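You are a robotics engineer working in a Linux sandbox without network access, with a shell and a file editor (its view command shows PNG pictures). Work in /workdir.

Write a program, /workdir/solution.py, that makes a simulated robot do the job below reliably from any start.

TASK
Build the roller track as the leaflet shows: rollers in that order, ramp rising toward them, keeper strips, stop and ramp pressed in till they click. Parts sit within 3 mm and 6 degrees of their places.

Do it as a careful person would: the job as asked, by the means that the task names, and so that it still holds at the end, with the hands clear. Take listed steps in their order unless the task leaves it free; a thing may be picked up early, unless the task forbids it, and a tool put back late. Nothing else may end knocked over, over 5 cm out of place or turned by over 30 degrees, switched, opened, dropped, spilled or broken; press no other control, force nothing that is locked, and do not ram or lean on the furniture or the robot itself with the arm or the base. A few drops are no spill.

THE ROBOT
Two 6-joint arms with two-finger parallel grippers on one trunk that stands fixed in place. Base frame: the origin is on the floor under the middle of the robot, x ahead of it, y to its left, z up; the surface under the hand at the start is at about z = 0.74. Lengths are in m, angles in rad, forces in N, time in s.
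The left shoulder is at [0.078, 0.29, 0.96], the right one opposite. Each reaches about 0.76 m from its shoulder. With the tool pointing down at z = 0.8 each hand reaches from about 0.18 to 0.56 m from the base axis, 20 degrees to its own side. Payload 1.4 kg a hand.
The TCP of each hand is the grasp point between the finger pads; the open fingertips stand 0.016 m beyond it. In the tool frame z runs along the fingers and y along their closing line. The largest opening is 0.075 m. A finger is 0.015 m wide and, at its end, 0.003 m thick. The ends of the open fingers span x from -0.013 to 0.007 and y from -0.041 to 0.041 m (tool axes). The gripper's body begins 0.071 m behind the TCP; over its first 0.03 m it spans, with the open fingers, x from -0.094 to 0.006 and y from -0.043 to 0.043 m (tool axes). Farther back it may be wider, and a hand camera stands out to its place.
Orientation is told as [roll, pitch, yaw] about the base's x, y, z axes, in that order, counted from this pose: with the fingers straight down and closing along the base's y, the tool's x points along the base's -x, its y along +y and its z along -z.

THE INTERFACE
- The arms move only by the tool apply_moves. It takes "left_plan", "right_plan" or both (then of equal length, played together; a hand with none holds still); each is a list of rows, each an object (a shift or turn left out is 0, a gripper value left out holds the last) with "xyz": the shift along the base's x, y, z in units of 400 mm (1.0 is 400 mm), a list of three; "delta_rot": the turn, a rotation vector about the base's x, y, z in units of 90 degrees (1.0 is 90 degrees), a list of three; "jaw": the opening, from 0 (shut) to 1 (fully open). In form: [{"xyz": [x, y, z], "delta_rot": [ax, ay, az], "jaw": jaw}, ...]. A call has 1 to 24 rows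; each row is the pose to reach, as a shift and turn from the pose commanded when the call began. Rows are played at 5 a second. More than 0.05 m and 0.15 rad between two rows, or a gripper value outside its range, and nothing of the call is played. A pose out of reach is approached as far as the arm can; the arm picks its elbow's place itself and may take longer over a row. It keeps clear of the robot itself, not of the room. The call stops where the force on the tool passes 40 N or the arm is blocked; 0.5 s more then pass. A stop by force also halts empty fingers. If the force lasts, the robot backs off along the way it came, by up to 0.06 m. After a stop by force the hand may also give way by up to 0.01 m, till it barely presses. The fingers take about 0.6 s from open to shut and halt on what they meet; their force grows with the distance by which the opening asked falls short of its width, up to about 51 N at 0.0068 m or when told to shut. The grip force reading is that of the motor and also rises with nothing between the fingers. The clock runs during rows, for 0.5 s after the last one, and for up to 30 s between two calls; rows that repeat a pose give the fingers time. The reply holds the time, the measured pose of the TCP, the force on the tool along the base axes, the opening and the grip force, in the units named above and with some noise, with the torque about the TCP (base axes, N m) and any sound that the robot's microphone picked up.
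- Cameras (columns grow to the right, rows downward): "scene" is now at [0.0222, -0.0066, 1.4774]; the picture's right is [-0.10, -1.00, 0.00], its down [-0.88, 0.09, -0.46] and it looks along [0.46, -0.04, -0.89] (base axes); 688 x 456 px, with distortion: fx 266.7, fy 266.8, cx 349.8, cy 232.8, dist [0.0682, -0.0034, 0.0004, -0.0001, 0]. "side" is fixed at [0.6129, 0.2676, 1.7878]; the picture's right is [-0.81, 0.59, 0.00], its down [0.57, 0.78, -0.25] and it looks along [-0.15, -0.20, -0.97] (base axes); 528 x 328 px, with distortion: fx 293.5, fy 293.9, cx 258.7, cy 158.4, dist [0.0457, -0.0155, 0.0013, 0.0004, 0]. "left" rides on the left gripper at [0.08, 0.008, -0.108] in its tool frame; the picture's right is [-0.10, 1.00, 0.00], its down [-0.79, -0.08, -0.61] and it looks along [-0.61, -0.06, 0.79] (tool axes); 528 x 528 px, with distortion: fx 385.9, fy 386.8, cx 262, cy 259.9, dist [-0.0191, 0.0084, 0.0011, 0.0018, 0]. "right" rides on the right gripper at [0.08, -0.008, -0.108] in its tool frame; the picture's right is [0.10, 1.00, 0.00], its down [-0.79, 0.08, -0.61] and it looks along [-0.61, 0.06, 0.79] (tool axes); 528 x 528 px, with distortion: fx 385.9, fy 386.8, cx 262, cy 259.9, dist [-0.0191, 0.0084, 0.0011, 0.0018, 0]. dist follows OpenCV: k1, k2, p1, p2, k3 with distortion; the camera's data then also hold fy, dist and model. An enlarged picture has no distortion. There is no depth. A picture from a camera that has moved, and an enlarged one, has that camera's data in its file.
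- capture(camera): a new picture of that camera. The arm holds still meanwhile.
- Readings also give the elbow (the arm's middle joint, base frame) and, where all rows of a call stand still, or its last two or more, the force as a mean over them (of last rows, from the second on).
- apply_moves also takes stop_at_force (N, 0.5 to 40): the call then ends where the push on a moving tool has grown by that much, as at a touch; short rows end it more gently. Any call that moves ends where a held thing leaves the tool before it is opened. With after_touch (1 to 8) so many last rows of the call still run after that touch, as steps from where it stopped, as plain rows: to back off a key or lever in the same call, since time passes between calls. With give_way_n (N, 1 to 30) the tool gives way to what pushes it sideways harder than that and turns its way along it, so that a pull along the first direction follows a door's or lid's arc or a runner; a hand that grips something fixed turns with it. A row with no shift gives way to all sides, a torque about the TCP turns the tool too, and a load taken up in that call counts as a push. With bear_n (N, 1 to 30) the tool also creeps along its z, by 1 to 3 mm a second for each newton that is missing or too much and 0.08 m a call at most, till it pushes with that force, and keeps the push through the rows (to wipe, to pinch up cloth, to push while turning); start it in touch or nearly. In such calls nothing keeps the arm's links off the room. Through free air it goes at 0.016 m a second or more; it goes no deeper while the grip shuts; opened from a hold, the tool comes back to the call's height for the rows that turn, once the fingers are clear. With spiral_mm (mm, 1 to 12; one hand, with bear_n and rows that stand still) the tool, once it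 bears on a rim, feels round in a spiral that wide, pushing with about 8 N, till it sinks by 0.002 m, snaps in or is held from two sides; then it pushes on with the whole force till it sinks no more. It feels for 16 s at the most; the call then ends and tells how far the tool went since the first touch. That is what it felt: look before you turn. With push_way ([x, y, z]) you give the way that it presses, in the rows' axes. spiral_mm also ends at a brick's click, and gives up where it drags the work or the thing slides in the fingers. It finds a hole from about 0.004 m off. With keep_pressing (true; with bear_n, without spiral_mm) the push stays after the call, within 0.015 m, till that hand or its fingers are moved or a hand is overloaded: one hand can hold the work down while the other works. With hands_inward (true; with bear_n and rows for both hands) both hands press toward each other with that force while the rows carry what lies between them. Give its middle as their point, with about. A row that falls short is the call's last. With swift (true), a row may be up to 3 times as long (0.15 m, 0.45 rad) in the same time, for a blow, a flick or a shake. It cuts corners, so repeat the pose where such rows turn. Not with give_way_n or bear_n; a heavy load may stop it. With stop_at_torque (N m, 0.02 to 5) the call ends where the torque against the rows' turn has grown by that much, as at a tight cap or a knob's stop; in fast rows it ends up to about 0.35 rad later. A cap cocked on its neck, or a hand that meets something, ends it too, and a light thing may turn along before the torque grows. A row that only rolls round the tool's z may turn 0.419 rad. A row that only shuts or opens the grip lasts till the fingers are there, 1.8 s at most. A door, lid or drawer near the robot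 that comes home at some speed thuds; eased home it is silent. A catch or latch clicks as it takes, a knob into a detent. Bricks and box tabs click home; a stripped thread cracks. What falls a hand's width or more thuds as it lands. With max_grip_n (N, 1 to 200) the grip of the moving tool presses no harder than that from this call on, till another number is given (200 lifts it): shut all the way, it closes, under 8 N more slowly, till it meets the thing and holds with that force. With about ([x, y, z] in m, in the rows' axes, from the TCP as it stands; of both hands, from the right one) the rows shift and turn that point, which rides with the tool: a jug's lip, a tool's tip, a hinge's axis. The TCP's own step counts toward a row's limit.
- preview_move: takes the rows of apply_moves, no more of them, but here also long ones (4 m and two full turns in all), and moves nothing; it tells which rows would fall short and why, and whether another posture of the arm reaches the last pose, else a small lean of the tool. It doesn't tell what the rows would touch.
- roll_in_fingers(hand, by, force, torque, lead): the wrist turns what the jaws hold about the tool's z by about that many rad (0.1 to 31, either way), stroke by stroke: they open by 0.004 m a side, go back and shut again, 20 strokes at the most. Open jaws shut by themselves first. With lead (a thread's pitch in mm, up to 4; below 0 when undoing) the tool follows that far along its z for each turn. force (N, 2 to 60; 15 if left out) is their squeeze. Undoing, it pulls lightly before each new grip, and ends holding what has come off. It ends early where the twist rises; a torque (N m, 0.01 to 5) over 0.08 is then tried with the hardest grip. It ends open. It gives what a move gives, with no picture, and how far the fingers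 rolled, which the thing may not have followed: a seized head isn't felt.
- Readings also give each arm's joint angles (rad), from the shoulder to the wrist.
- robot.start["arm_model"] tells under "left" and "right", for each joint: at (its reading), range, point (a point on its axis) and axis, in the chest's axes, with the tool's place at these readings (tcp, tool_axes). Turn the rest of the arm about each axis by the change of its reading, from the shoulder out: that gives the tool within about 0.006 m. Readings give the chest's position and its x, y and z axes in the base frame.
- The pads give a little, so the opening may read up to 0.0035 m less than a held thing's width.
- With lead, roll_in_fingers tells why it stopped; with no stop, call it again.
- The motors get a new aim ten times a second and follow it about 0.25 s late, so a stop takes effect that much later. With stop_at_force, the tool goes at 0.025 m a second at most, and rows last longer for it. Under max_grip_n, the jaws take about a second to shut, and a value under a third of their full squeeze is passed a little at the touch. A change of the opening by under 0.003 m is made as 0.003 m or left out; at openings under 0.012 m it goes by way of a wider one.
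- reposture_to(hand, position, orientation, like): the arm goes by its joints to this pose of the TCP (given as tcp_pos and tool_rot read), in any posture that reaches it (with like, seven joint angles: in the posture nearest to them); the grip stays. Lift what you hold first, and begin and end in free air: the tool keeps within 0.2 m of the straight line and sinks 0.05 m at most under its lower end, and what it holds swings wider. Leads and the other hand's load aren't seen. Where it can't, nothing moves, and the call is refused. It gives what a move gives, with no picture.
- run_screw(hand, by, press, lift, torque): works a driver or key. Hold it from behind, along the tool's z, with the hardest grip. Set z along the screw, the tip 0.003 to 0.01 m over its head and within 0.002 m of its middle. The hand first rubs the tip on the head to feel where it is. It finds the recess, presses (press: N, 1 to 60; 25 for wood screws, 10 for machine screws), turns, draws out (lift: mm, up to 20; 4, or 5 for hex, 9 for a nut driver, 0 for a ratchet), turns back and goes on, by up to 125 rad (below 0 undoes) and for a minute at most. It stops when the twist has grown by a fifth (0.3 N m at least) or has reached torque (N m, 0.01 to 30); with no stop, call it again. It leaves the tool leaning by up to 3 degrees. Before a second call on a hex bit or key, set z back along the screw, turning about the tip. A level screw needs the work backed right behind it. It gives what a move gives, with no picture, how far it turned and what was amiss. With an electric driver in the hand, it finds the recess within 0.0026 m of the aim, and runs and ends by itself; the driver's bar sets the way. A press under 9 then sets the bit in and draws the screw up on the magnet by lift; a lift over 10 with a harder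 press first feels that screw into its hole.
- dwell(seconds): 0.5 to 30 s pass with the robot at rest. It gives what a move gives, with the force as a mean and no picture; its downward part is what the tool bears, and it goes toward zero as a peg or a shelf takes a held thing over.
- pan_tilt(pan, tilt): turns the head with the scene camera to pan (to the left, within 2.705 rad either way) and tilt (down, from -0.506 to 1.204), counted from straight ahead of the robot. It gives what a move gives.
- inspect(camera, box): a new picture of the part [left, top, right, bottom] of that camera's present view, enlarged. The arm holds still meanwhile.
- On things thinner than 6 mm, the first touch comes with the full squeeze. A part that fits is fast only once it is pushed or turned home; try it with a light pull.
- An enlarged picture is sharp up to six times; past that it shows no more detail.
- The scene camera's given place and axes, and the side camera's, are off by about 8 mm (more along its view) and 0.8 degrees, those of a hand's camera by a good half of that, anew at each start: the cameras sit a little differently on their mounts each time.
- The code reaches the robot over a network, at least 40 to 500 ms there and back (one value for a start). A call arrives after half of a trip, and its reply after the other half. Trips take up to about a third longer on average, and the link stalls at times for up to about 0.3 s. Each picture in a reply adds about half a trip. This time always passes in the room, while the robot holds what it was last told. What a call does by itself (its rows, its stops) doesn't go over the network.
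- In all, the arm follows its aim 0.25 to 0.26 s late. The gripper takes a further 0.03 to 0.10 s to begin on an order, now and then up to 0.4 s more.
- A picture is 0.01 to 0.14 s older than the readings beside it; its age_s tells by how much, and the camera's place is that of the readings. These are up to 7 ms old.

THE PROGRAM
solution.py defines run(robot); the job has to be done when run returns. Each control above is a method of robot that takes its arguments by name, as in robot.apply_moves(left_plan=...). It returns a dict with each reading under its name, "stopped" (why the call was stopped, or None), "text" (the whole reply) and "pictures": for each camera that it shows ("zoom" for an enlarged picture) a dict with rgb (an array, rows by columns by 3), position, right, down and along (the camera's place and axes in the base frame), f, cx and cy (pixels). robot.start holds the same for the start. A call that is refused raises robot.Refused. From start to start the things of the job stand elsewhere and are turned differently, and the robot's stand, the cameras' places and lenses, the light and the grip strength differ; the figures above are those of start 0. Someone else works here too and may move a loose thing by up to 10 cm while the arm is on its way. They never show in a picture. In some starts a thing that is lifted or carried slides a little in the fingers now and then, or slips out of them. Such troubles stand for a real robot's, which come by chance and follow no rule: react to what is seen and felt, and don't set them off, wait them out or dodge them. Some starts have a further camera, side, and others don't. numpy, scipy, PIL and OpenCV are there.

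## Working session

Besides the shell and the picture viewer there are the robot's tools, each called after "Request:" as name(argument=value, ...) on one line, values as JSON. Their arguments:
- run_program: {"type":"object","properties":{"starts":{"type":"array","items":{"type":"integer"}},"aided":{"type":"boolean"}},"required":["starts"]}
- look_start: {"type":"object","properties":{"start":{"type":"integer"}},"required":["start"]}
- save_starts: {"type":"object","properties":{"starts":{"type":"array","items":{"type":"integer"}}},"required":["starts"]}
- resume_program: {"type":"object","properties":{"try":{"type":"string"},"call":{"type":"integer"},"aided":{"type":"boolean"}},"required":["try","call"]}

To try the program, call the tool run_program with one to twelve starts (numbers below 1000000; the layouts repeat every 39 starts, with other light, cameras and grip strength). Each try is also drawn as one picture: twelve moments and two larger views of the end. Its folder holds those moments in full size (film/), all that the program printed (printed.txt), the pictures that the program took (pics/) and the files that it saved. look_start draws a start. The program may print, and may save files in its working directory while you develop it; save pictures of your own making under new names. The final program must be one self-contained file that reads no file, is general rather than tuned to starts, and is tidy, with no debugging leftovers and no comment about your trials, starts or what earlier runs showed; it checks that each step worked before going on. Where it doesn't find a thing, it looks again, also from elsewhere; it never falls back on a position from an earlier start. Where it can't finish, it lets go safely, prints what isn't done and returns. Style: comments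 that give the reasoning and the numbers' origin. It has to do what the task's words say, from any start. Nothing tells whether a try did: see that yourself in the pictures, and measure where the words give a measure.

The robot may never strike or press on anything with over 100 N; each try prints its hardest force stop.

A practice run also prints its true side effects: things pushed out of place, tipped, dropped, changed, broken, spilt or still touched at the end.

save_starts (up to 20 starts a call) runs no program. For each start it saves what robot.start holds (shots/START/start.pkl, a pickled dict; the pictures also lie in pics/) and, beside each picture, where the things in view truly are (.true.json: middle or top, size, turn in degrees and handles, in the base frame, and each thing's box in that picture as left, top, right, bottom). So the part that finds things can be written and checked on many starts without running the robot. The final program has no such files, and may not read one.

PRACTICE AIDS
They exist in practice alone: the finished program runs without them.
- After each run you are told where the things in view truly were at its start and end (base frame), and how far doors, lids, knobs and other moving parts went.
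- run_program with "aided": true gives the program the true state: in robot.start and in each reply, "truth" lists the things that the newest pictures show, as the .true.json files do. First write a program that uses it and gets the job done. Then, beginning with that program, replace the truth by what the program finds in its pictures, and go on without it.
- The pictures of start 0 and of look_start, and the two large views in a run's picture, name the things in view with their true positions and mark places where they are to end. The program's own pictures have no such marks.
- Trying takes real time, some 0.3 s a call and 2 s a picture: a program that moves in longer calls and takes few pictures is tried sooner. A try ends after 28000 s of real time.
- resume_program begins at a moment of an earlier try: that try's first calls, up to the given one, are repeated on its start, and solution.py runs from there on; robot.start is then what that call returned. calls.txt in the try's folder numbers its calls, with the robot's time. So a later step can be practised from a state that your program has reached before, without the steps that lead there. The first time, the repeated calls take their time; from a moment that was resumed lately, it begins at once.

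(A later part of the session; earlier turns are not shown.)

```bash
cd /workdir && cat src/62_grasps.py src/65_plan.py
```

```text
# ---------------------------------------------------------------- ways to hold a part

X, Y = np.eye(3)[:2]


def tool_on(point, closing, approach, tilt=0, depth=0):
    """A tool pose whose fingers lie over a point and end `depth` beyond it (mm), tilted about the closing line."""
    approach = rot(closing * tilt * DEG) @ approach
    return pose(np.c_[np.cross(closing, approach), closing, approach], (point + depth * approach) * MM - TIP * approach)


def grasp(held, width, cost, at=None, span=None):
    """held: the tool's pose in the part's frame, with the part flat to the pads and `width` mm wide.
    A grasp from askew begins `at` another pose, where the part spans more. cost: how poor a hold it is."""
    return held, width * MM, cost, held if at is None else at, (span or width) * MM


class Grasps:
    """A table of grasps, each also with the hand turned half round, and on each of the part's twins."""

    def __init__(self, kind, rows):
        table = [(twin @ held @ flip, width, cost, twin @ at @ flip, span)
                 for held, width, cost, at, span in rows for flip in EITHER_WAY
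                 if PALM.gap(apply(inv(held @ flip), kind.skin[::8])).min() > 0.006 for twin in kind.twins]
        keys = np.round([np.r_[row[3][:3].ravel(), row[1]] for row in table], 5) + 0.0
        table = [table[i] for i in np.unique(keys, axis=0, return_index=True)[1]]
        self.held, self.width, self.cost, self.at, self.span = [np.array(column) for column in zip(*table)]
        self.square = np.abs(self.at - self.held).max((1, 2)) < 0.03


def roller_grasps():
    """By its end faces, above the hubs. That centres it in the one direction in which it fits tightly."""
    for above, cost in ((9.5, 0), (11.5, 0.6)):
        yield grasp(tool_on(above * UP, Y, -UP), 40, cost)


def standing_strip_grasps():
    """Across the head, at the places that come to lie between two rollers."""
    for x in (0, 52, -52):
        for tilt in range(-30, 31, 10):
            for depth, lean in ((8.5, 0), (6, 0), (6, 10), (6, 20)):
                point, R = np.array([x, 0, 38 - depth]), rot_x(lean * DEG)
                cost = (tilt / 30) ** 2 + abs(x) / 100 + (8.5 - depth) / 3 + lean / 5
                yield grasp(tool_on(point, Y, -UP, tilt), 13.2, cost, tool_on(point, R @ Y, R @ -UP, tilt), 13.2 + lean / 8)


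def lying_strip_grasps():
    """From the head's top to the web's edge, or to the step under the head.

    Many strips lie beyond the reach of an upright hand. Fingertips that end at different heights
    lean the hand; and a tilted hand that comes from askew turns the strip toward the robot.
    """
    ways = [(0, web, head, (web + 2) / 2 * (web > -2) + (head + 1) / 4 * (head > -1))
            for web, head in ((-3, -3), (-1.5, -1.5), (-1.2, -5), (0.3, -5), (-1.2, 1.5), (-1, 4), (0.3, 0.3))]
    ways += [(30, 3, 3 - 8 * np.tan(lean * DEG), 4 + lean / 10) for lean in (15, 25, 33, 40)]
    for x in range(-80, 81, 20):
        for tilt in (0, -15, 15, -30, 30, 45, -45):
            for z, low, top, cost in ways:
                # A tilted fingertip ends in a corner, 6 mm from its middle.
                tip = np.array([x, (low + top) / 2 + 6 * np.sin(abs(tilt) * DEG), (38 + z) / 2])
                closing = unit([0, top - low, 38 - z])
                axes = np.array([closing, np.cross(closing, -X)])
                for askew in (0, 15, 28)[:3 if abs(tilt) >= 30 and top > 0 and z == 0 else 1]:
                    R = rot_y(-askew * np.sign(tilt) * DEG)
                    yield grasp(tool_on(tip, *axes, tilt), 38 - z, cost + (tilt / 30) ** 2 + (x / 70) ** 2 + askew / 3,
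                                tool_on(tip, *axes @ R.T, tilt),
                                (38 - z) / np.cos(askew * DEG) + 24 * np.tan(askew * DEG))


def stop_grasps():
    for tilt in range(0, 181, 15):
        for z in (50, 60):
            yield grasp(tool_on(z * UP, Y, -UP, tilt, 7), 50, 0.3 + (z - 50) / 30)
        if tilt >= 90:
            yield grasp(tool_on(12 * UP, Y, -UP, tilt, 7), 43.2, 0.8)
    for tilt in range(0, 91, 15):
        yield grasp(tool_on(56 * UP, X, -UP, tilt, 7), 20.8, 0)


def ramp_grasps():
    for tilt in range(-180, 180, 15):
        for point, cost in (((0, 0, 18), 0), ((-3, 0, 29), 0.4), ((0, 0, 10), 0.4)):
            yield grasp(tool_on(np.array(point), Y, -UP, tilt, 6), 43.2, cost)
        for z, cost in ((18, 0), (26, 0.4)):
            yield grasp(tool_on(z * UP, X, -UP, tilt, 5), 29.2, cost)


GRASPS = {kind.shape: Grasps(kind, rows) for kind, rows in (
    (ROLLERS["white"], roller_grasps()), (KEEPER, [*standing_strip_grasps(), *lying_strip_grasps()]),
    (CARTON_STOP, stop_grasps()), (ENTRY_RAMP, ramp_grasps()))}


class Fitting:
    """How a part goes into its seat (mm). rim: the height over the seat at which it can first catch;
    drop: where it is let go; deep: from this height on it finds its way alone; outward: its aim's
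    shift off the channel's middle; top: where it is pressed."""

    def __init__(self, rim, drop, deep, search, outward=0.0, top=None):
        self.rim, self.drop, self.deep, self.outward, self.top = rim * MM, drop * MM, deep * MM, outward * MM, top
        self.search = np.array([*search, 0]) * MM


FITS = {ROLLER: Fitting(14, 0, 2.5, (1, 0.5)), STRIP: Fitting(29, 5, 13, (1, 0.5), 0.9, 39),
        STOP: Fitting(29, 4, 12, (0.7, 0.4), top=71), RAMP: Fitting(29, 10, 14, (0.7, 0.4), top=37)}


# ---------------------------------------------------------------- planning

NEVER = 1000.0
TIP_COSTS = np.array([NEVER, 8, 3, 1.2, 0.5, 0.1, 0])  # by the number of MARGINS kept
BODY_COSTS = np.array([NEVER, NEVER, 8, 4, 1.5, 0.4, 0])
SPARE = 0.008  # the fingers open this much wider than the part
HAND_HULL = make_gripper(FULL_GAP).hull


def carried(T, P):
    """The points P (n, 3), or a set for each pose, moved by each of the poses T."""
    return P @ T[:, :3, :3].transpose(0, 2, 1) + T[:, None, :3, 3]


def reach_costs(arm, T):
    leeway = arm.leeway(T)
    slant = np.arccos(np.clip(-T[..., 2, 2], -1, 1))
    costs = np.where(leeway > 0.06, 3 * np.clip(1 - leeway / 0.3, 0, 1) ** 2 + slant ** 2, NEVER)
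    for bad in arm.shunned:
        costs += 3 * (np.linalg.norm((T - bad) * [0.08, 0.08, 0.08, 1], axis=(-2, -1)) < 0.03)
    return costs


def over_mat(T, width):
    """Which of the tool poses keep the hand off the mat."""
    fingers = ONE_FINGER.hull + np.multiply.outer(width / 2, Y)[:, None]
    P = np.concatenate([fingers, fingers * [1, -1, 1], np.broadcast_to(PALM.hull, (len(T),) + PALM.hull.shape)], 1)
    return (carried(T, P)[..., 2] + np.where(P[..., 2] > -0.012, 1.5, -5) * MM).min(1) > TABLE


def hand_costs(arm, terrain, T, width, spare=SPARE):
    """What it costs the arm to stand at the poses T and to open and shut there."""
    costs = reach_costs(arm, T) + NEVER * ~over_mat(T, width + spare)
    tip = np.tile(FINGER_POINTS[:, 2] > -0.012, 2)
    for step in ("body", "open", "shut"):
        i = np.flatnonzero(costs < NEVER)
        room = terrain.room(carried(T[i], BODY_POINTS if step == "body" else finger_points(width[i] + spare * (step == "open"))))
        cost = BODY_COSTS[room] if step == "body" else np.where(tip, TIP_COSTS[room], BODY_COSTS[room]) / 2
        costs[i] += cost.max(1, initial=0) + NEVER * (cost >= NEVER / 2).any(1)
    return costs


FIELD_LOW, FIELD_STEP = np.array([-0.125, -0.09, -0.23]), 0.003


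@cache
def hand_field(gap_mm):
    """Distances from a hand, in a grid round it."""
    free = np.ones((88, 61, 93), bool)
    free[tuple(np.round((make_gripper(gap_mm * MM).skin(0.003) - FIELD_LOW) / FIELD_STEP).astype(int).T)] = False
    return (distance_transform_edt(free) * FIELD_STEP).astype(np.float32)


@cache
def taking_hands(shape):
    """The grasps by which a part can be taken from the other hand, and for each the points of the
    taking hand and of its way in."""
    g = GRASPS[shape]
    takers = np.flatnonzero(g.square & (g.width < 0.02 if shape is STRIP else True))
    P = np.concatenate([finger_points(g.width[takers] + k * SPARE)[:, k::9] for k in (0, 2)], 1)
    P = np.concatenate([P, P[:, P[0, :, 2] > 0] - 0.03 * UP, np.broadcast_to(BODY_POINTS[::4], (len(P),) + BODY_POINTS[::4].shape)], 1)
    return takers, carried(g.at[takers], P).astype(np.float32)


@cache
def meeting_costs(shape, held, width):
    """What each of those grasps costs while the first hand holds the part. held: that tool pose, flattened."""
    field, back = hand_field(round((width + SPARE) / MM)), inv(np.reshape(held, (4, 4)))
    at = taking_hands(shape)[1] @ (back[:3, :3].T / FIELD_STEP).astype(np.float32)
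    at = (at + ((back[:3, 3] - FIELD_LOW) / FIELD_STEP + 0.5).astype(np.float32)).astype(np.int32)
    room = field.ravel()[np.ravel_multi_index(np.moveaxis(at, -1, 0), field.shape, mode="clip")].min(1)
    return np.where(room > 0.008, 2 * np.clip(1 - room / 0.025, 0, 1), NEVER)


def meeting_places(kind):
    """Poses in which one hand can offer a part to the other, well above the bench."""
    turns = [(yaw, pitch, roll) for yaw, pitch in ((0, 0), (0, -20), (0, 20), (25, 0), (-25, 0))
             for roll in (-45, 45, -20, 20, -70, 70)] + [(0, 0, 0), (90, 0, 0), (60, 0, 0), (-60, 0, 0)]
    for x in (0.32, 0.39):
        for yaw, pitch, roll in turns:
            for spin in range(0, 360, 180 if kind is KEEPER else 90):
                R = rot_z(yaw * DEG) @ rot_y(pitch * DEG) @ rot_x(roll * DEG) @ rot_z(spin * DEG)
                yield pose(R, [x, 0, TABLE + 0.12] - R @ kind.middle)


def trailed(part, spot, pull):
    """The poses through which a part goes when pulled at a spot. A strip's far end follows like a trailer."""
    poses, T = [], part.T
    tail = apply(T, [-0.095 * np.sign((spot - part.middle) @ T[:3, 0]), 0, 0.013])
    for step in np.linspace(0, 1, 7)[1:]:
        there = spot + step * pull
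        turn = wrap(heading(tail - there) - heading(tail - spot)) if part.kind is KEEPER else 0.0
        poses.append(shift(*there) @ pose(rot_z(turn)) @ shift(*-spot) @ T)
    return np.array(poses)


def best_drag(bench, part):
    """How to pull a part toward where a hand can take it: arm, tool pose, pull, and the part's pose after it."""
    g, full, rest = GRASPS[part.shape], bench.terrain(), bench.terrain(part)
    # The grasps that keep clear of the mat do so wherever the part is pulled.
    usable = np.flatnonzero(over_mat(part.T @ g.at, g.span + SPARE))
    usable = usable[np.argsort(g.cost[usable])][::1 + len(usable) // 400]
    options = []
    for x in (-0.085, 0.085) if part.kind is KEEPER else (0,):
        spot = apply(part.T, [x, 0, 0.013] if part.kind is KEEPER else part.kind.middle)
        spot[2] = full.maps[cell(spot) + (0,)]
        for arm in bench.arms:
            away = heading(spot - arm.shoulder[:3, 3])
            turns = [rot_z(away + side * DEG) @ rot_y(-lean * DEG) @ rot_z(spin * DEG) @ DOWN
                     for lean in (0, 20, 30, 40, 48) for side in (0, 25, -25) for spin in range(0, 360, 30)]
            tips = finger_points(0.0)
            tools = np.array([pose(R, spot - R @ tips[(tips @ R[2]).argmin()]) for R in turns])
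            costs = hand_costs(arm, full, shift(0, 0, 0.004) @ tools, np.zeros(len(tools)), 0)
            tools, costs = tools[np.argsort(costs)[:12]], np.sort(costs)[:12]
            for pull in [length * rot_z(a)[0] for length in (0.02, 0.04, 0.06, 0.085) for a in np.arange(16) * np.pi / 8]:
                poses = trailed(part, spot, pull)
                P = carried(poses, part.kind.skin[::4])
                # It may come off what it lies on, but not run into anything.
                rubbing = (rest.room(P) < 3).sum(1)
                if costs[0] < NEVER and bench.mat[cell(P)].mean() > 0.9 and rubbing.max() <= (rest.room(apply(part.T, part.kind.skin[::4])) < 3).sum():
                    lack = min((g.cost[usable] + 40 * np.maximum(0.25 - a.leeway(poses[-1] @ g.at[usable]), 0)).min(initial=NEVER)
                               for a in bench.arms)
                    options.append((lack + 20 * norm(pull), arm, tools, costs, pull, poses[-1]))
    best = (NEVER,)
    for lack, arm, tools, costs, pull, end in sorted(options, key=lambda o: o[0])[:40]:
        on_way = [hand_costs(arm, rest, shift(*(pull * t + 0.003 * UP)) @ tools, np.zeros(len(tools)), 0) for t in (0.5, 1)]
        costs = costs + np.max(on_way, axis=0)
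        take = min((g.cost[usable] + hand_costs(a, rest, end @ g.at[usable], g.span[usable])).min(initial=NEVER) for a in bench.arms)
        best = min(best, (0.5 * costs.min() + lack + min(take, 40), arm, tools[costs.argmin()], pull, end), key=lambda b: b[0])
    note(" best drag %.1f of %d" % (best[0], len(options)))
    if best[0] >= NEVER / 2:
        raise Trouble(f"no hand reaches the {part.kind.name}")
    return best[1:]


def goal_costs(arm, terrain, T, width):
    """From an upright hand the camera sees best whether a part lies over its place."""
    return hand_costs(arm, terrain, T, width, SPARE / 2) + 8 * (1 + T[:, 2, 2])


def rough_costs(bench, kind, parts, seats):
    """What it costs to bring each of the parts to each of the seats, with no other part in the way."""
    g, terrain = GRASPS[kind.shape], bench.terrain(*bench.parts)
    goals = [bench.channel.T @ moved(seat, FITS[kind.shape].drop * UP) for seat in seats]
    takes = np.array([[hand_costs(arm, terrain, p.T @ g.at, g.span) + g.cost + 1 for arm in bench.arms] for p in parts])
    puts = np.array([[np.min([goal_costs(arm, terrain, T @ twin @ g.held, g.width) for twin in kind.twins], axis=0)
                      for arm in bench.arms] for T in goals])
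    straight = (takes[:, None] + puts).min((2, 3))
    passed = (takes.min(2)[:, None] + puts.min(2)[:, ::-1]).min(2) + (NEVER if kind.round else 8)
    there = [[p.lies_at(bench.channel.T @ seat) for seat in seats] for p in parts]
    return np.where(there, 0.0, np.minimum(np.minimum(straight, passed), 30.0))


class Plan:
    """The cheapest ways to get a part to one of its goals: straight, by setting it down and taking
    it anew, or from hand to hand. A stop on the way is (what, the part's pose there, cost)."""

    def __init__(self, bench, part, seat):
        self.bench, self.arms, self.part, self.seat = bench, bench.arms, part, seat
        self.grasps, self.terrain = GRASPS[part.shape], bench.terrain(part)
        goal = bench.channel.T @ moved(seat, FITS[part.shape].drop * UP)
        self.stops = [("goal", goal @ twin, 0.0) for twin in part.kind.twins]
        self.takers = self.onward = None

    def widen(self):
        """Takes in the stops on the way, for up to two changes of grip."""
        g, kind = self.grasps, self.part.kind
        self.stops += [("rest", T, 5.0) for T in self.bench.resting_places(self.part, self.terrain)]
        if not kind.round:
            self.stops += [("air", T, 5.0) for T in meeting_places(kind)]
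        self.takers = i = taking_hands(self.part.shape)[0]
        # For each arm, stop and taking grasp: the cost from there on.
        self.onward = np.full((2, len(self.stops), len(i)), NEVER)
        there = [self.stop_costs(k, g.held[i], g.width[i]) for k in (0, 1)]
        for _ in range(2):
            self.onward = np.array([c + g.cost[i] + self.to_go(k, g.held[i], g.width[i], c).min(0) for k, c in enumerate(there)])

    def stop_costs(self, k, held, widths):
        """What it costs arm k to stand at each stop, with each of these grasps."""
        arm, rows = self.arms[k], []
        for what, T, cost in self.stops:
            tools = T @ held
            if what == "air":
                wrist = carried(tools, -WRIST_TO_TCP[None])[:, 0] - apply(T, self.part.kind.middle)
                low = carried(tools, HAND_HULL)[..., 2].min(1) < TABLE + 0.07
                rows.append(cost / 2 + reach_costs(arm, tools) + NEVER * (low | (wrist[:, 1] * SIDE[arm.hand] < 0.02)))
            elif what == "rest":
                rows.append(cost / 2 + hand_costs(arm, self.terrain, tools, widths, SPARE / 2))
            else:
                rows.append(goal_costs(arm, self.terrain, tools, widths))
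        return np.array(rows)

    def to_go(self, k, held, widths, there=None):
        """For each stop and each of these grasps of arm k, the cost of all that remains if that stop is next."""
        total = self.stop_costs(k, held, widths) if there is None else there.copy()
        if self.stops[-1][0] == "air":
            meet = np.array([meeting_costs(self.part.shape, tuple(T.ravel()), w) for T, w in zip(held, widths)])
        for s, (what, _, _) in enumerate(self.stops):
            if what == "rest":
                total[s] += self.onward[:, s].min()
            elif what == "air":
                good = self.onward[1 - k, s] < NEVER
                total[s] += (meet[:, good] + self.onward[1 - k, s, good]).min(1, initial=NEVER)
        return total

    def first_step(self):
        """From where the part lies: the cost of the whole way, the arm that takes it, and the grasp."""
        g, best = self.grasps, (NEVER, None, None)
        for k, arm in enumerate(self.arms):
            costs = hand_costs(arm, self.terrain, self.part.T @ g.at, g.span) + g.cost
            i = np.argsort(costs)[:min((costs < NEVER).sum(), 250)]
            if len(i):
                costs = costs[i] + self.to_go(k, g.held[i], g.width[i]).min(0)
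                best = min(best, (costs.min(), arm, i[costs.argmin()]), key=lambda b: b[0])
        if best[0] > 6 and self.onward is None:  # a stop on the way costs that much at least
            self.widen()
            return self.first_step()
        return best

    def next_stop(self, arm):
        """For the part as the arm now holds it: what comes next (None: nothing will do), the part's pose
        there, and the other hand's grasp."""
        k, held = self.arms.index(arm), inv(arm.grip)
        total = self.to_go(k, held[None], np.array([arm.width]))[:, 0]
        if total.min() > 8 and self.onward is None:
            self.widen()
            return self.next_stop(arm)
        what, T, _ = self.stops[total.argmin()]
        note("next", what, "cost %.1f" % total.min(), np.round(T[:3, 3], 3))
        if total.min() >= NEVER or what != "air":
            return what if total.min() < NEVER else None, T, None
        costs = meeting_costs(self.part.shape, tuple(held.ravel()), arm.width) + self.onward[1 - k, total.argmin()]
        return what, T, self.takers[costs.argmin()]
```

```bash
cd /workdir && cat src/70_bench.py src/75_sight.py
```

```text
# ---------------------------------------------------------------- the bench as the robot knows it

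# In the order of the search: strips may lie on other things, and the dark ramp is what is left over.
PARTS = sorted((kind for kind, _ in PLACES), key=lambda kind: kind is not KEEPER)


def tool_turn(yaw, out=0.0, lean=0.0):
    """Tool orientation by its yaw, its tilt away from the camera's side and its lean, in degrees."""
    return rot_z(yaw * DEG) @ rot_y(-out * DEG) @ rot_x(lean * DEG) @ DOWN


class Bench:
    def __init__(self, robot):
        self.link = Link(robot)
        self.arms = [Arm(self.link, hand) for hand in HANDS]
        self.tall = np.zeros(GRID, np.float32)
        self.fixtures, self.parts = [], []
        self.eye = self.area = self.mat = None  # the scene camera's pose; the free mat in its view and on the grid

    @property
    def things(self):
        """All that lies on the bench."""
        return self.fixtures + [p for p in self.parts if all(p is not arm.held for arm in self.arms)]

    @property
    def channel(self):
        return self.fixtures[0]

    @property
    def seated(self):
        return [p for p in self.parts if p.seat is not None]

    @property
    def assembly(self):
        """The channel's shape with the parts that sit in it; they hide most of its own edges."""
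        return compound([Thing(TRACK, np.eye(4))] + [Thing(p.kind, p.seat) for p in self.seated])

    def sitting(self, seat):
        return next((p for p in self.seated if apart(p.seat, seat)[0] < 0.01), None)

    def missing(self, parts):
        kinds = list(PARTS)
        for part in parts:
            kinds.remove(part.kind)
        return kinds

    def move_channel(self, T):
        self.channel.T = T
        for part in self.seated:
            part.T = T @ part.seat

    def other(self, arm):
        return self.arms[1 - self.arms.index(arm)]

    def terrain(self, *without):
        return Terrain(self.tall, [t for t in self.things if t not in without])

    def terrain_with(self, arm):
        """The terrain for the other hand, when this one holds a part in the middle."""
        hand = Thing(TRACK, arm.T)
        hand.shape = make_gripper(arm.gap)
        return Terrain(self.tall, self.things + [hand, arm.held])

    def resting_places(self, part, terrain):
        """Where a part can be set down on its way: a roller in a free notch, others on free mat."""
        others = [t for t in self.things if t is not part]
        if part.kind.round:
            return [T @ twin for T in cradles([self.channel]) for twin in SPINS
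                    if all(norm(t.middle - T[:3, 3]) > 0.03 for t in others if t.kind.round)]
        if part.kind is KEEPER:
            return []
        free = (terrain.maps[..., 0] < TABLE) & self.mat
        room = cv2.distanceTransform(free.astype(np.uint8), cv2.DIST_L2, 3)
        rows, cols = np.indices(GRID)
        places = []
        for x, y in ((0.33, 0.45), (0.33, 0.2), (0.3, 0), (0.33, -0.2), (0.33, -0.45)):
            r, c = cell(np.array([x, y]))
            merit = np.minimum(room, 70) - 0.25 * np.hypot(rows - r, cols - c)
            r, c = np.unravel_index(merit.argmax(), GRID)
            if room[r, c] > 40:
                places += [pose(rot_z(yaw), [VIEW_X[1] - r * MM, VIEW_Y[1] - c * MM, TABLE]) @ rest
                           for yaw in np.arange(0, 360, 45) * DEG for rest in part.kind.rests[:2]]
        return places

    def park(self, arm):
        """Out of the scene camera's view and of the other arm's way."""
        side = SIDE[arm.hand]
        goal = pose(tool_turn(45 * side), [0.2, 0.52 * side, 1.0])
        if apart(arm.T, goal)[0] > 0.03:
            arm.travel(goal, self.terrain(), 0.03)

    def overview(self):
        """The bench from above: the scene camera's whole view, and seven enlarged parts of it."""
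        for arm in self.arms:
            self.park(arm)
        whole = self.link.picture("scene")
        pictures = [whole]
        half = 0.31 * whole.f[0] * np.array([1, whole.size[1] / whole.size[0]])
        for x, y in [(0.29, y) for y in (0.47, 0.16, -0.16, -0.47)] + [(0.63, y) for y in (0.38, 0, -0.38)]:
            u = np.clip(whole.pixels(np.array([x, y, TABLE])), half + 1, whole.size - half - 1)
            pictures.append(self.link.enlarged("scene", np.r_[u - half, u + half]))
        return top_view(pictures)

    def survey(self):
        """The first look. The head stays as it is afterward, so that all overviews agree."""
        for tilt in (1.0, 0.88, 1.12):
            self.link.call("pan_tilt", pan=0.0, tilt=tilt)
            view = self.overview()
            self.area, cards = bench_area(view)
            self.fixtures = find_fixtures(view, self.area)
            note("survey", np.round([t.score for t in self.fixtures], 2))
            if len(self.fixtures) == 5:
                break
        if not self.fixtures or self.channel.kind is not TRACK:
            raise Trouble("the channel isn't to be seen")
        self.eye, self.mat = view.at, on_grid(view, self.area) > 0
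        self.parts = find_parts(view, self.area, PARTS, self.fixtures)
        note(" parts", [(p.kind.name[:3], round(float(p.score), 2)) for p in self.parts])
        keep("view", view, items=[(t.kind.name, t.T) for t in self.things])
        self.tall = tall_things(view, self.area, cards, self.things)

    def review(self, search=True):
        """Finds channel and parts anew, and checks the seated ones. Tells whether the channel had moved."""
        view = self.overview()
        view.at = self.eye
        cards = bench_area(view)[1]
        T = find_channel_again(view, self.area, self.assembly, self.channel.T, self.fixtures[1:])
        if T is None:
            raise Trouble("the channel isn't to be seen")
        shifted = apart(T, self.channel.T)[0] > 0.003 or apart(T, self.channel.T)[1] > 0.8 * DEG
        if shifted:
            self.move_channel(T)
        for part in self.seated:
            part.score = find_as_before(view, part, self.things)
            if part.score < 0.15 and not part.fast:
                part.seat = None
        sure = self.seated + [arm.held for arm in self.arms if arm.held]
        loose = [p for p in self.parts if p not in sure]
        self.parts = sure + find_parts(view, self.area, self.missing(sure), self.fixtures + self.seated, loose)
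        note(" review", [(p.kind.name[:3] + "*" * (p.seat is not None) + "+" * (p not in loose + sure), round(float(p.score), 2)) for p in self.parts])
        keep("view", view, items=[(t.kind.name, t.T) for t in self.things])
        self.tall = tall_things(view, self.area, cards, self.things)
        if search and self.missing(self.parts):
            self.search()
            self.tall = tall_things(view, self.area, cards, self.things)
        return shifted

    def search(self):
        """Looks for the missing parts from near by, with the hands' cameras."""
        for arm in self.arms:
            for x, y, out in [(x, y, out) for x, out in ((0.26, 0), (0.42, 0), (0.6, 20)) for y in (0.45, 0.15)]:
                T = view_pose(arm, tool_turn(0, out), np.array([x, y * SIDE[arm.hand], TABLE]), 0.37, (262, 110))
                if arm.held or not self.missing(self.parts) or arm.leeway(T) < 0.08:
                    continue
                arm.travel(T, self.terrain(), 0.03)
                view = top_view([arm.look(rows=200)])  # the fingers show below that row
                area = self.area & cv2.erode(view.rgb.any(2).astype(np.uint8), disc(9))
                found = find_parts(view, area, self.missing(self.parts), self.things)
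                note(" search", arm.hand, x, y, [(p.kind.name[:3], round(float(p.score), 2)) for p in found])
                keep("search", view, items=[(t.kind.name, t.T) for t in found])
                self.parts += [p for p in found if p.score > 0.35]
            self.park(arm)

    def sight_poses(self, arm):
        """Views of the fixtures, with the wrist in all the ways that the work will need."""
        side = SIDE[arm.hand]
        ends = [apply(self.channel.T, [x, 0, 0.02]) for x in (-0.15, 0.15)]
        end, middle = max(ends, key=lambda p: p[1] * side), self.channel.middle
        rack, holder = [max((t.middle for t in self.fixtures if t.kind is kind), key=lambda p: p[1] * side, default=end)
                        for kind in (ROLLER_RACK, STRIP_HOLDER)]
        for point, yaw, out, lean, distance in (
                (end, -20, 0, 0, 0.36), (end, 0, 20, 0, 0.27), (end, 40, 0, -15, 0.28), (rack, 80, 0, 0, 0.27),
                (rack, 0, -10, 15, 0.28), (end, -50, -15, 0, 0.29), (end, -90, 0, 0, 0.25), (holder, -90, 0, 25, 0.26),
                (middle, -80, 25, 10, 0.26), (middle, -40, 10, -20, 0.27), (middle, -10, 30, 0, 0.25),
                (end, 0, -10, 0, 0.25)):
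            yield view_pose(arm, tool_turn(yaw * side, out, lean * side), point, distance)

    def calibrate(self):
        """Tells whether both hands saw enough."""
        calibration = Calibration(self.arms, self.fixtures)
        terrain, seen = self.terrain(), []
        for arm in self.arms:
            for gap in (0.02, FULL_GAP):
                arm.fingers(gap)
                calibration.see_fingers(arm)
            seen.append(0)
            for T in self.sight_poses(arm):
                T = moved(T, UP * max(0.0, terrain.shortfall(apply(T, hand_points(FULL_GAP))) + 0.055))
                if arm.leeway(T) > 0.08:
                    with suppress(Trouble):  # one view less does no harm
                        arm.travel(T, terrain, 0.055)
                        arm.settle(T, tries=1)
                        seen[-1] += calibration.see_fixtures(arm, self.parts) > 0
            self.park(arm)
        return min(seen) >= 6


# ---------------------------------------------------------------- close looks with a hand's camera

def other_stances(part):
    """The other ways to lie that would cover about the same patch of mat."""
    kind, T = part.kind, part.T
    level = T[:3, np.argmin(np.abs(T[2, :3]))]
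    frame = pose(rot_z(heading(level)), part.middle)
    P = apply(inv(frame) @ T, part.shape.hull)
    found = [T]
    for rest in kind.rests:
        for quarter in range(4):
            R = pose(rot_z(quarter * np.pi / 2)) @ rest
            S = frame @ shift(*(P.min(0) + P.max(0))[:2] / 2, P[:, 2].min()) @ R
            alike = np.abs(np.ptp(apply(R, part.shape.hull), axis=0) - np.ptp(P, axis=0))[:2].max() < 0.013
            if alike and all(apart(S, other @ twin)[1] > 30 * DEG for other in found for twin in kind.twins):
                found.append(S)
    return [] if kind.round else found[1:]


class Sight:
    """A picture of a hand's camera, and what can be measured in it."""

    def __init__(self, bench, arm):
        self.bench, self.arm, self.pic = bench, arm, arm.look()
        self.tool = arm.T
        other = bench.other(arm)
        self.hands = [own_hand(arm), (make_gripper(other.gap), inv(self.pic.at) @ other.T, 3 * MM)]

    def hiders(self, *without):
        things = self.bench.things + [self.arm.held] * (self.arm.held is not None)
        return self.hands + hiders_in(self.pic, [t for t in things if t not in without])

    def fit(self, part, T, spread):
        """The part's pose near T, and how well that explains the picture."""
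        hiders = self.hiders(part)
        fit = fit_shape(self.pic, part.shape, inv(self.pic.at) @ T, spread, hiders)
        # From near by the edges tell more than the colour, which the hand's shadow changes.
        score = fit.share * (0.3 + 0.7 * painted(self.pic, part.kind, fit.T, hiders)[0]) - 0.002 * fit.strain
        return self.pic.at @ fit.T, score * min(1.0, fit.seen / 150)

    def loose(self, part, seat=None):
        """Sets a lying part's pose right; tells whether it was found. seat: a pose that it may well have."""
        def near(T, shifts=(3, 3, 0.9), turns=(1.5, 1.5, 3)):
            axes = rot_z(heading(T[:3, 0])) if part.kind is KEEPER else np.eye(3)
            return self.fit(part, T, play(part.kind, T, np.multiply(shifts, MM), np.multiply(turns, DEG), axes))

        # Each fit with the lead that it needs over the plainest one.
        fits = [(near(part.T), 0.0)] + [(near(T), 0.04) for T in other_stances(part)]
        if seat is not None and 0.001 < norm(apply(seat, part.kind.middle) - part.middle) < 0.03:
            fits.append((near(seat), 0.0))
        if part.kind is KEEPER:  # slid along its length, it matches all but its ends
            fits.append((near(part.T, (25, 2, 0.9), (1.5, 0.7, 1.5)), 0.04))
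        if max(score for (_, score), _ in fits) < 0.7:
            fits.append((near(part.T, (7, 7, 6), (8, 8, 8)), 0.1))
        (T, score), _ = max(fits, key=lambda f: f[0][1] - f[1])
        note(" loose", part.kind.name, np.round([f[0][1] for f in fits], 2), mmdeg(T @ inv(part.T) @ pose(None, part.middle))[3:], np.round((apply(T, part.kind.middle) - part.middle) * 1e3, 1))
        keep("loose", self.pic, self.arm, items=[(part.kind.name, T)])
        if score > 0.4:
            part.T = T
        return score > 0.4

    def offered(self, part):
        """The same for a part in the other hand. Its distance is better known from the arms than from the picture."""
        T, score = self.fit(part, part.T, play(part.kind, part.T, [0.002, 0.002, 0.0005], 1.5 * DEG, self.tool[:3, :3]))
        note(" offered %.2f" % score, mmdeg(pose(self.tool[:3, :3].T) @ shift(*-part.middle) @ T @ inv(part.T) @ pose(self.tool[:3, :3], part.middle)))
        keep("offered", self.pic, self.arm, items=[(part.kind.name, T)])
        if score > 0.3:
            part.T = T
        return score > 0.3

    def held(self):
        """Measures how the part sits in the fingers. It can slide and swing between the pads, not leave their plane."""
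        arm, part, best = self.arm, self.arm.held, (0.0, None)
        slid = arm.grip @ inv(arm.meant)
        flat = pose(rot_y(log_rot(slid[:3, :3])[1]), slid[:3, 3] * [1, 0, 1]) @ arm.meant
        pivot = apply(self.tool, [0, 0, 0.01])
        for k, (grip, shifts, turns) in enumerate(((flat, [1.5, 0.15, 1], [0.2, 2, 0.2]), (flat, [8, 0.2, 4], [0.3, 10, 0.3]),
                                                   (arm.grip, [4, 2, 4], [10, 8, 8]))):
            T = self.tool @ grip
            spread = play(part.kind, T, np.multiply(shifts, MM), np.multiply(turns, DEG), self.tool[:3, :3], pivot)
            if part.kind is KEEPER and abs(grip[1, 1]) < 0.7:  # held by its edges, a strip can also roll
                spread = np.c_[spread, play(part.kind, T, 0, 4 * DEG, T[:3, :3], pivot)[:, 3]]
            seen, score = self.fit(part, T, spread)
            best = max(best, (score - 0.04 * k, seen), key=lambda f: f[0])
            if k and best[0] > 0.6:
                break
        note(" held", "%.2f" % best[0], "gap %.1f" % (arm.gap * 1e3), best[1] is not None and mmdeg(shift(0, 0, -0.01) @ inv(self.tool) @ best[1] @ inv(arm.grip) @ shift(0, 0, 0.01)))
        keep("held", self.pic, self.arm, items=[(part.kind.name, best[1] if best[1] is not None else T)])
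        if best[0] > 0.3:
            arm.grip = inv(self.tool) @ best[1]
        part.T = self.tool @ arm.grip
        return best[0] > 0.3

    def channel(self, seat):
        """Where a seat in the channel lies as this arm sees it, or None; the channel's pose follows."""
        channel = self.bench.channel
        T = channel.T
        spread = play(TRACK, T, [0.002, 0.002, 0.001], np.array([0.3, 0.3, 0.5]) * DEG, pivot=(T @ seat)[:3, 3])
        fit = fit_shape(self.pic, self.bench.assembly, inv(self.pic.at) @ T, spread, self.hiders(channel, *self.bench.seated))
        T, score = self.pic.at @ fit.T, fit.share - 0.002 * fit.strain
        note(" channel", "%.2f" % score, mmdeg(inv(channel.T @ shift(*seat[:3, 3])) @ T @ shift(*seat[:3, 3])))
        LOG[-1].setdefault("items", []).append(("channel", T))
        if score < 0.5:
            return None
        R, p = rot_z(heading(T[:3, 0])), (T @ seat)[:3, 3]
        self.bench.move_channel(pose(R, [*(p - R @ seat[:3, 3])[:2], TABLE]))
        return T @ seat
```

```bash
cd /workdir && cat src/80_work.py src/90_job.py
```

```text
# ---------------------------------------------------------------- taking, passing and putting parts

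SEARCH = [(0, 0, 0)] * 4 + [(x, y, 0) for x, y in ((0, 1), (0, -1), (1, 0), (-1, 0), (1, 1), (-1, -1), (0, 2), (0, -2))]


def clear_of(terrain, T, points):
    """The tool's pose straight above T in which these points of it are clear of everything."""
    return moved(T, UP * max(0.0, terrain.shortfall(apply(T, points))))


class Handler:
    def __init__(self, bench):
        self.bench, self.arms = bench, bench.arms
        self.trying = None  # the arm at work, and the pose that it is to take

    def close_on(self, arm, part, grasps, i):
        arm.fingers(0.0)
        note(" gap %.1f of %.1f force %.0f" % (arm.gap * 1e3, grasps.width[i] * 1e3, arm.read("finger_force")))
        # The pads give by up to 3.5 mm.
        if not grasps.width[i] - 0.005 < arm.gap < grasps.span[i] + 0.003:
            raise Trouble(f"the fingers missed the {part.kind.name}")
        # The pads turn and centre the part; in their plane it stays where they found it.
        off = (inv(arm.T) @ part.T @ grasps.at[i])[:3, 3] * [1, 0, 1]
        arm.held, arm.width = part, grasps.width[i]
        arm.grip = arm.meant = shift(*off) @ inv(grasps.held[i])

    def check_hold(self, arm):
        sight = Sight(self.bench, arm)
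        if arm.gap < arm.width - 0.005 or not sight.held():
            raise Trouble(f"the {arm.held.kind.name} slipped")
        return sight

    def look_over(self, plan):
        """Brings a hand over the part and finds its exact pose; gives that arm and the best grasp."""
        bench, part, g = self.bench, plan.part, plan.grasps
        for _ in range(3):
            cost, arm, i = plan.first_step()
            if arm is None:
                raise Trouble(f"no way to take the {part.kind.name}")
            T = part.T @ g.at[i]
            self.trying = arm, T
            note("pick", part.kind.name, arm.hand, "cost %.1f" % cost, np.round(part.middle, 3), describe(part.kind, i))
            bench.park(bench.other(arm))
            hover = moved(clear_of(bench.terrain(), T, hand_points(FULL_GAP)), 0.012 * UP)
            arm.travel(moved(hover, RUN_UP * UP), bench.terrain(), jaw=FULL_GAP)
            arm.settle(hover, tries=1)
            if not Sight(bench, arm).loose(part, bench.channel.T @ plan.seat):
                raise Trouble(f"the {part.kind.name} is not where it was")
            far, turn = apart(T, part.T @ g.at[i])
            if far < 0.007 and turn < 8 * DEG:
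                return arm, i
        raise Trouble(f"the pictures of the {part.kind.name} disagree")

    def pick(self, arm, part, g, i):
        T, gap = part.T @ g.at[i], min(g.span[i] + SPARE, FULL_GAP)
        start = clear_of(self.bench.terrain(), T, hand_points(gap))
        arm.fingers(gap)
        arm.settle(start)
        # A lying strip's edges are 4 and 5 mm high; only a touch gets the fingertips surely that low.
        arm.glide(start, moved(T, -0.008 * UP) if part.kind is KEEPER and abs(part.T[2, 2]) < 0.5 else T)
        note(" down", np.round((arm.T - T)[:3, 3] * 1e3, 1), arm.read("ft_force"))
        if (arm.T - T)[2, 3] > 0.004:
            raise Trouble(f"the fingers met something beside the {part.kind.name}")
        self.close_on(arm, part, g, i)
        arm.nudge(0.05 * UP, 6)
        self.check_hold(arm)

    def drag(self, part):
        """Pulls a part that no hand can take, with the shut fingertips pressed on it."""
        bench = self.bench
        arm, T, pull, end = best_drag(bench, part)
        self.trying = arm, T
        note("drag", part.kind.name, arm.hand, np.round(T[:3, 3], 3), np.round(T[:3, 2], 2), np.round(pull, 3))
        bench.park(bench.other(arm))
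        above = moved(clear_of(bench.terrain(), T, hand_points(0)), 0.005 * UP)
        arm.travel(moved(above, RUN_UP * UP), bench.terrain(), jaw=0.0)
        arm.settle(above, tries=2)
        was = part.T
        if not Sight(bench, arm).loose(part):
            raise Trouble(f"the {part.kind.name} is not where it was")
        T = moved(T, apply(part.T @ inv(was), T[:3, 3]) - T[:3, 3])
        # An aim 14 mm too low presses with about 4 N; the hand then trails its aim by 10 mm.
        pressed = moved(T, -0.014 * UP)
        done = moved(pressed, pull + 0.01 * unit(pull))
        arm.glide(above, pressed)
        arm.glide(pressed, done, 0.004)
        arm.glide(done, moved(T, pull + 0.04 * UP))
        part.T = end
        bench.review()

    def hand_over(self, giver, T, grasps, i):
        bench, part, taker = self.bench, giver.held, self.bench.other(giver)
        note("to", taker.hand, describe(part.kind, i))
        bench.park(taker)
        self.trying = giver, T @ inv(giver.grip)
        giver.travel(T @ inv(giver.grip), bench.terrain())
        giver.settle(T @ inv(giver.grip), tries=1)
        self.check_hold(giver)
        at, gap = part.T @ grasps.at[i], min(grasps.width[i] + 3 * SPARE, FULL_GAP)
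        back = -at[:3, 2]
        self.trying = taker, at
        taker.travel(moved(at, 0.12 * back), bench.terrain_with(giver), jaw=gap)
        taker.retreat = back
        taker.settle(moved(at, 0.04 * back), back=back, tries=1)
        self.check_hold(giver)
        if not Sight(bench, taker).offered(part):
            raise Trouble(f"the {part.kind.name} doesn't show to the other hand")
        at = part.T @ grasps.at[i]
        start = moved(at, 0.022 * back)
        taker.settle(start, back=back)
        taker.glide(start, at)
        note(" in", np.round((taker.T - at)[:3, 3] * 1e3, 1))
        self.close_on(taker, part, grasps, i)
        taker.retreat = None
        giver.fingers(min(giver.width + 2 * SPARE, FULL_GAP))
        giver.held = None
        giver.nudge(-0.11 * giver.T[:3, 2], 6)
        bench.park(giver)
        self.check_hold(taker)
        return taker

    def line_up(self, arm, goal, seat):
        """Holds the part just above its goal and gives that goal as a picture shows it, with the part."""
        for _ in range(3):
            T = goal @ inv(arm.grip)
            self.trying = arm, T
            points = np.vstack([hand_points(arm.gap), apply(arm.grip, arm.held.kind.skin)])
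            above = clear_of(self.bench.terrain(), T, points)
            if apart(arm.T, above)[0] > 0.05:
                arm.travel(moved(above, RUN_UP * UP), self.bench.terrain())
            arm.settle(above, tries=2)
            sight = self.check_hold(arm)
            if seat is not None:
                goal = sight.channel(seat)
                if goal is None:
                    raise Trouble("the channel is not where it was")
            far, turn = apart(T, goal @ inv(arm.grip))
            if far < 0.003 and turn < 2 * DEG:
                break
        return goal, (above - T)[2, 3]

    def let_go(self, arm, spare=SPARE):
        part = arm.held
        part.T = arm.T @ arm.grip
        arm.fingers(arm.width + spare)
        arm.held = None
        arm.nudge(0.04 * UP, 6)

    def sink(self, arm, T, rim, deep, lift):
        """Lowers the part toward T in short stages; gives how far above T it got stuck (0: it is deep enough)."""
        levels = list(np.arange(rim - 0.006, 0.002, -0.007)) + [0.0, -0.005]
        arm.approach(moved(T, levels[0] * UP), run=lift + 0.012 - levels[0])
        for level, lower in zip(levels, levels[1:] + [None]):
            high = (arm.T - T)[2, 3]
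            note("   sink %.0f" % (level * 1e3), np.round((arm.T - T)[:3, 3] * 1e3, 1), arm.read("ft_force"))
            if high < 0.0025 or level <= 0 and high < deep:
                return 0.0
            # Friction alone leaves the hand up to 7 mm short of its aim.
            if high - level > 0.009 or lower is None:
                return high
            arm.glide(moved(T, level * UP), moved(T, lower * UP), 0.004)

    def insert(self, arm, seat):
        """Puts the part into its seat. The fits leave 0.4 mm a side, and the hand lands that far off by
        chance; so a part that comes down on a rim is lifted and brought again, a little beside."""
        part, fit = arm.held, FITS[arm.held.shape]
        outward = np.array([0, np.sign(seat[1, 3]), 0]) * fit.outward
        for attempt, beside in enumerate(SEARCH):
            aim = moved(seat, outward + np.multiply(beside, fit.search) + fit.drop * UP)
            if attempt % 3 == 0:
                goal, lift = self.line_up(arm, self.bench.channel.T @ aim, aim)
                channel = goal @ inv(aim)
            T = channel @ aim @ inv(arm.grip)
            stuck = self.sink(arm, T, fit.rim - fit.drop, fit.deep - fit.drop, lift)
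            if not stuck:
                break
            arm.learn(moved(T, stuck * UP))
            arm.glide(moved(T, (stuck - 0.009) * UP), moved(T, lift * UP))
        else:
            raise Trouble(f"the {part.kind.name} doesn't go in")
        note("inserted", attempt)
        self.let_go(arm, SPARE * 0.6)
        part.T = self.bench.channel.T @ (shift(*seat[:3, 3]) if part.kind.round else seat)
        arm.fingers(max(arm.gap, 0.04))
        found = Sight(self.bench, arm).loose(part)
        note("seated off", mmdeg(inv(self.bench.channel.T @ (shift(*seat[:3, 3]) if part.kind.round else seat)) @ part.T))
        if not found or not part.lies_at(self.bench.channel.T @ seat):
            raise Trouble(f"the {part.kind.name} is not in its seat")

    def set_down(self, arm, goal):
        goal, lift = self.line_up(arm, goal, None)
        self.sink(arm, goal @ inv(arm.grip), 0.006, 0.0, lift)
        self.let_go(arm)

    def put_away(self, arm):
        """Sets what the hand holds on the mat, however it is held."""
        terrain = self.bench.terrain()
        points = np.vstack([hand_points(arm.gap)[::4], apply(arm.grip, arm.held.kind.skin[::5])])
        tools = np.array([pose(R, (x, y, TABLE - (points @ R[2]).min())) for yaw in range(0, 360, 45)
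                          for R in [tool_turn(yaw)] for x in np.arange(0.24, 0.58, 0.03) for y in np.arange(-0.6, 0.6, 0.03)])
        P = carried(tools, points)
        blocked = (terrain.room(P) < len(MARGINS)) | ~self.bench.mat[cell(P)] & (P[..., 2] < TABLE + 0.04)
        costs = reach_costs(arm, tools) + blocked.sum(1) + 10 * np.abs(tools[:, 0, 3] - 0.35)
        T = tools[costs.argmin()]
        note("put away", arm.held.kind.name, np.round(T[:3, 3], 3), "%.1f" % costs.min())
        arm.travel(moved(T, 0.04 * UP), terrain)
        arm.approach(moved(T, 0.015 * UP))
        arm.glide(moved(T, 0.015 * UP), T, 0.004, may_stop=True)
        self.let_go(arm)

    def press(self, part, along, limit):
        """Presses on a part, `along` off its middle, with the shut fingertips till it snaps or the force
        reads the limit. Tells whether it snapped, and how far above its seat it stayed."""
        bench, on = self.bench, shift(along, 0, 0) @ tool_on(FITS[part.shape].top * UP, Y, -UP)
        turns = np.array([pose(rot_z(yaw)) for yaw in np.arange(4) * np.pi / 2])
        costs = np.array([hand_costs(arm, bench.terrain(part), part.T @ on @ turns, np.zeros(4), 0) for arm in self.arms])
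        k, i = np.unravel_index(costs.argmin(), costs.shape)
        arm, T = self.trying = self.arms[k], part.T @ on @ turns[i]
        note("press", part.kind.name, arm.hand, "%.1f" % costs.min())
        bench.park(bench.other(arm))
        arm.travel(moved(T, (0.016 + RUN_UP) * UP), bench.terrain(), jaw=0.0)
        arm.settle(moved(T, 0.016 * UP), tries=1)
        seat = Sight(bench, arm).channel(part.seat)
        if seat is None:
            raise Trouble("the channel is not where it was")
        T = seat @ on @ turns[i]
        at = above = moved(T, 0.016 * UP)
        arm.settle(above)
        snaps, depth, force = bench.link.snaps, 0.01, 0.0
        while bench.link.snaps == snaps and depth < 0.13 and force < limit and not arm.adrift:
            at, was = moved(T, -depth * UP), at
            arm.glide(was, at, 0.005, may_stop=True)
            force = norm(arm.read("ft_force"))
            note("   press %.0f" % (depth * 1e3), np.round((arm.T - T)[:3, 3] * 1e3, 1), arm.read("ft_force"))
            depth += np.clip((limit + 1 - force) * depth / max(force, 5) / 2, 0.003, 0.012)
        # The arm eases off slowly: the channel is light, and a hand that springs back drags it along.
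        arm.glide(arm.T if arm.adrift else at, moved(T, 0.003 * UP), 0.004)
        high = (arm.T - T)[2, 3]
        arm.glide(moved(T, 0.003 * UP), moved(above, 0.02 * UP))
        return bench.link.snaps > snaps, high

    def move(self, plan, trust):
        """Takes a part a stage toward its seat, and tells whether it is there. With trust, one that is
        found there is left alone."""
        bench, part = self.bench, plan.part
        arm = next((arm for arm in self.arms if arm.held is part), None)
        if arm is None:
            arm, i = self.look_over(plan)
            if trust and part.lies_at(bench.channel.T @ plan.seat):
                return True
            self.pick(arm, part, plan.grasps, i)
        for _ in range(4):
            what, T, i = plan.next_stop(arm)
            if what is None:
                break
            if what == "air":
                arm = self.hand_over(arm, T, plan.grasps, i)
                continue
            if what == "goal" or part.kind.round:
                self.insert(arm, moved(inv(bench.channel.T) @ T, -FITS[part.shape].drop * UP))
            else:
                self.set_down(arm, T)
            return what == "goal"
        self.put_away(arm)
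        raise Trouble(f"no way on for the {part.kind.name}")

    def get_clear(self):
        """After a trouble: the hands go up and away, and keep only what they still surely hold."""
        if self.trying:
            self.trying[0].shunned.append(self.trying[1])
        for arm in sorted(self.arms, key=lambda arm: arm.retreat is None):
            if arm.held and arm.gap < arm.width - 0.005:
                arm.held = None
            if arm.retreat is not None:
                arm.held, back, arm.retreat = None, arm.retreat, None
                arm.fingers(FULL_GAP)
                arm.nudge(0.1 * back, 6, may_stop=True)
                self.bench.park(arm)
            elif arm.T[2, 3] < TABLE + 0.1:
                if not arm.held:
                    arm.fingers(arm.gap + SPARE, may_stop=True)
                arm.nudge(0.05 * UP, 6, may_stop=True)


# ---------------------------------------------------------------- the job

MOST_STAGES, MOST_TROUBLES = 80, 30  # a smooth job takes about 20 stages


class Job:
    def __init__(self, robot):
        self.bench = Bench(robot)
        self.handler = Handler(self.bench)
        self.doubted = []  # seats in which a part would not go home
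        self.failures = {}  # by part

    def undone(self, places=PLACES):
        sitting = [self.bench.sitting(seat) for _, seat in places]
        return [place for place, part in zip(places, sitting) if not (part and (part.fast or part.kind.round))]

    def prepare(self):
        """The fixtures are the yardstick for the arms, so none may move while they are measured."""
        for _ in range(3):
            self.bench.survey()
            if self.bench.calibrate() and not self.bench.review():
                return
        raise Trouble("the hands' cameras don't make out the bench")

    def choices(self, places):
        """Shares the parts out among the places; gives the pairs of part and seat in the order to try them."""
        bench, ranked = self.bench, []
        for kind in dict.fromkeys(kind for kind, _ in places):
            # A seated roller may have to move on, to free the only notch that another one can be brought to.
            parts = [p for p in bench.parts if p.kind is kind and (p.seat is None or kind.round)]
            seats = [seat for k, seat in places if k is kind and (kind.round or not bench.sitting(seat))]
            if not parts or not seats:
                continue
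            costs = rough_costs(bench, kind, parts, seats)
            costs += 5 * (costs > 0) * np.array([[p.seat is not None] for p in parts])
            for i, j in zip(*linear_sum_assignment(costs)):
                part, seat, cost = parts[i], seats[j], costs[i, j]
                others = [p for p in bench.parts if p is not part and p in bench.things]
                if bench.sitting(seat) is part:
                    continue
                # Rollers that need a free notch on their way go first. Of the strips, the standing ones
                # are in the way of the others, and so is one that lies on another.
                rank = -cost if kind.round else cost - 30 * part.T[2, 2] - 1000 * (part.middle[2] - TABLE)
                rank += 20 * self.failures.get(part, 0) - 500 * (cost == 0) - 1000 * (part not in bench.things)
                place = apply(bench.channel.T @ seat, kind.middle)
                ranked.append((rank + 200 * any(norm(p.middle - place) < 0.02 for p in others), part, seat))
        if not ranked:
            raise Trouble("a part is missing")
        return [choice[1:] for choice in sorted(ranked, key=lambda choice: choice[0])]

    def press_home(self, part):
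        """One that doesn't snap is pressed harder and at other spots. If it lies low and still stays
        silent, it was home before."""
        spots = (0, 0.052, -0.052) if part.kind is KEEPER else (0, 0)
        heights = []
        for along, limit in zip(spots, (33, 37, 37)):
            part.fast, high = self.handler.press(part, along, limit)
            heights.append(high)
            note("pressed", part.fast, "%.1f" % (high * 1e3), truth(part.kind.name.split()[-1], part.middle))
            if part.fast:
                return
        part.fast = max(heights) < 0.004 and any(seat is part.seat for seat in self.doubted)
        if not part.fast:
            self.doubted.append(part.seat)
            part.seat = None
            raise Trouble(f"the {part.kind.name} doesn't click")

    def stage(self, places):
        """One stage of work on these places."""
        bench = self.bench
        for arm in bench.arms:
            if arm.held and (self.failures.get(arm.held, 0) % 3 == 2 or all(arm.held.kind is not kind for kind, _ in places)):
                self.handler.put_away(arm)
                bench.review()
        for _, seat in self.undone(places):
            if bench.sitting(seat) and not any(arm.held for arm in bench.arms):
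                return self.press_home(bench.sitting(seat))
        choices = self.choices(places)
        plans = (Plan(bench, part, seat) for part, seat in choices)
        plan = next((plan for plan in plans if plan.part not in bench.things or plan.first_step()[1]), None)
        part, seat = (plan.part, plan.seat) if plan else choices[0]
        part.seat, snaps = None, bench.link.snaps
        try:
            if plan is None:
                return self.handler.drag(part)
            there = self.handler.move(plan, all(seat is not other for other in self.doubted))
        except Trouble:
            self.failures[part] = self.failures.get(part, 0) + 1
            raise
        if there:
            part.seat, part.fast = seat, bench.link.snaps > snaps and not part.kind.round
            bench.move_channel(bench.channel.T)
            note("SEATED", part.kind.name, "t %.0f" % bench.link.last["time_s"], truth(part.kind.name.split()[-1], part.middle), truth("channel"))

    def work(self):
        troubles, upset = 0, False
        for _ in range(MOST_STAGES):
            try:
                if upset:
                    self.handler.get_clear()
                    self.bench.review()
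                    upset = False
                places = next((step for step in STEPS if self.undone(step)), None)
                if places is None:
                    return
                self.handler.trying = None
                self.stage(places)
                if not self.undone(places):  # a look at the whole before the next step
                    self.bench.review()
                    checkpoint(self.bench, "step%d" % [s is places for s in STEPS].index(True))
            except Trouble as trouble:
                note("TROUBLE", trouble)
                troubles, upset = troubles + 1, True
                if troubles > MOST_TROUBLES:
                    raise

    def leave(self):
        """Hands empty and clear of the work."""
        with suppress(Trouble):
            if any(arm.held or arm.T[2, 3] < TABLE + 0.1 for arm in self.bench.arms):
                self.handler.get_clear()
        for arm in self.bench.arms:
            with suppress(Trouble):
                if arm.held:
                    self.handler.put_away(arm)
                self.bench.park(arm)


def run(robot):
    job = Job(robot)
    try:
        job.prepare()
        checkpoint(job.bench, "cal")
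        job.work()
    except Trouble as trouble:
        print("Gave up:", trouble)
    finally:
        job.leave()
    undone = job.undone()
    print("Not done: " + ", ".join(kind.name for kind, _ in undone) if undone else "The roller track is built.")
```

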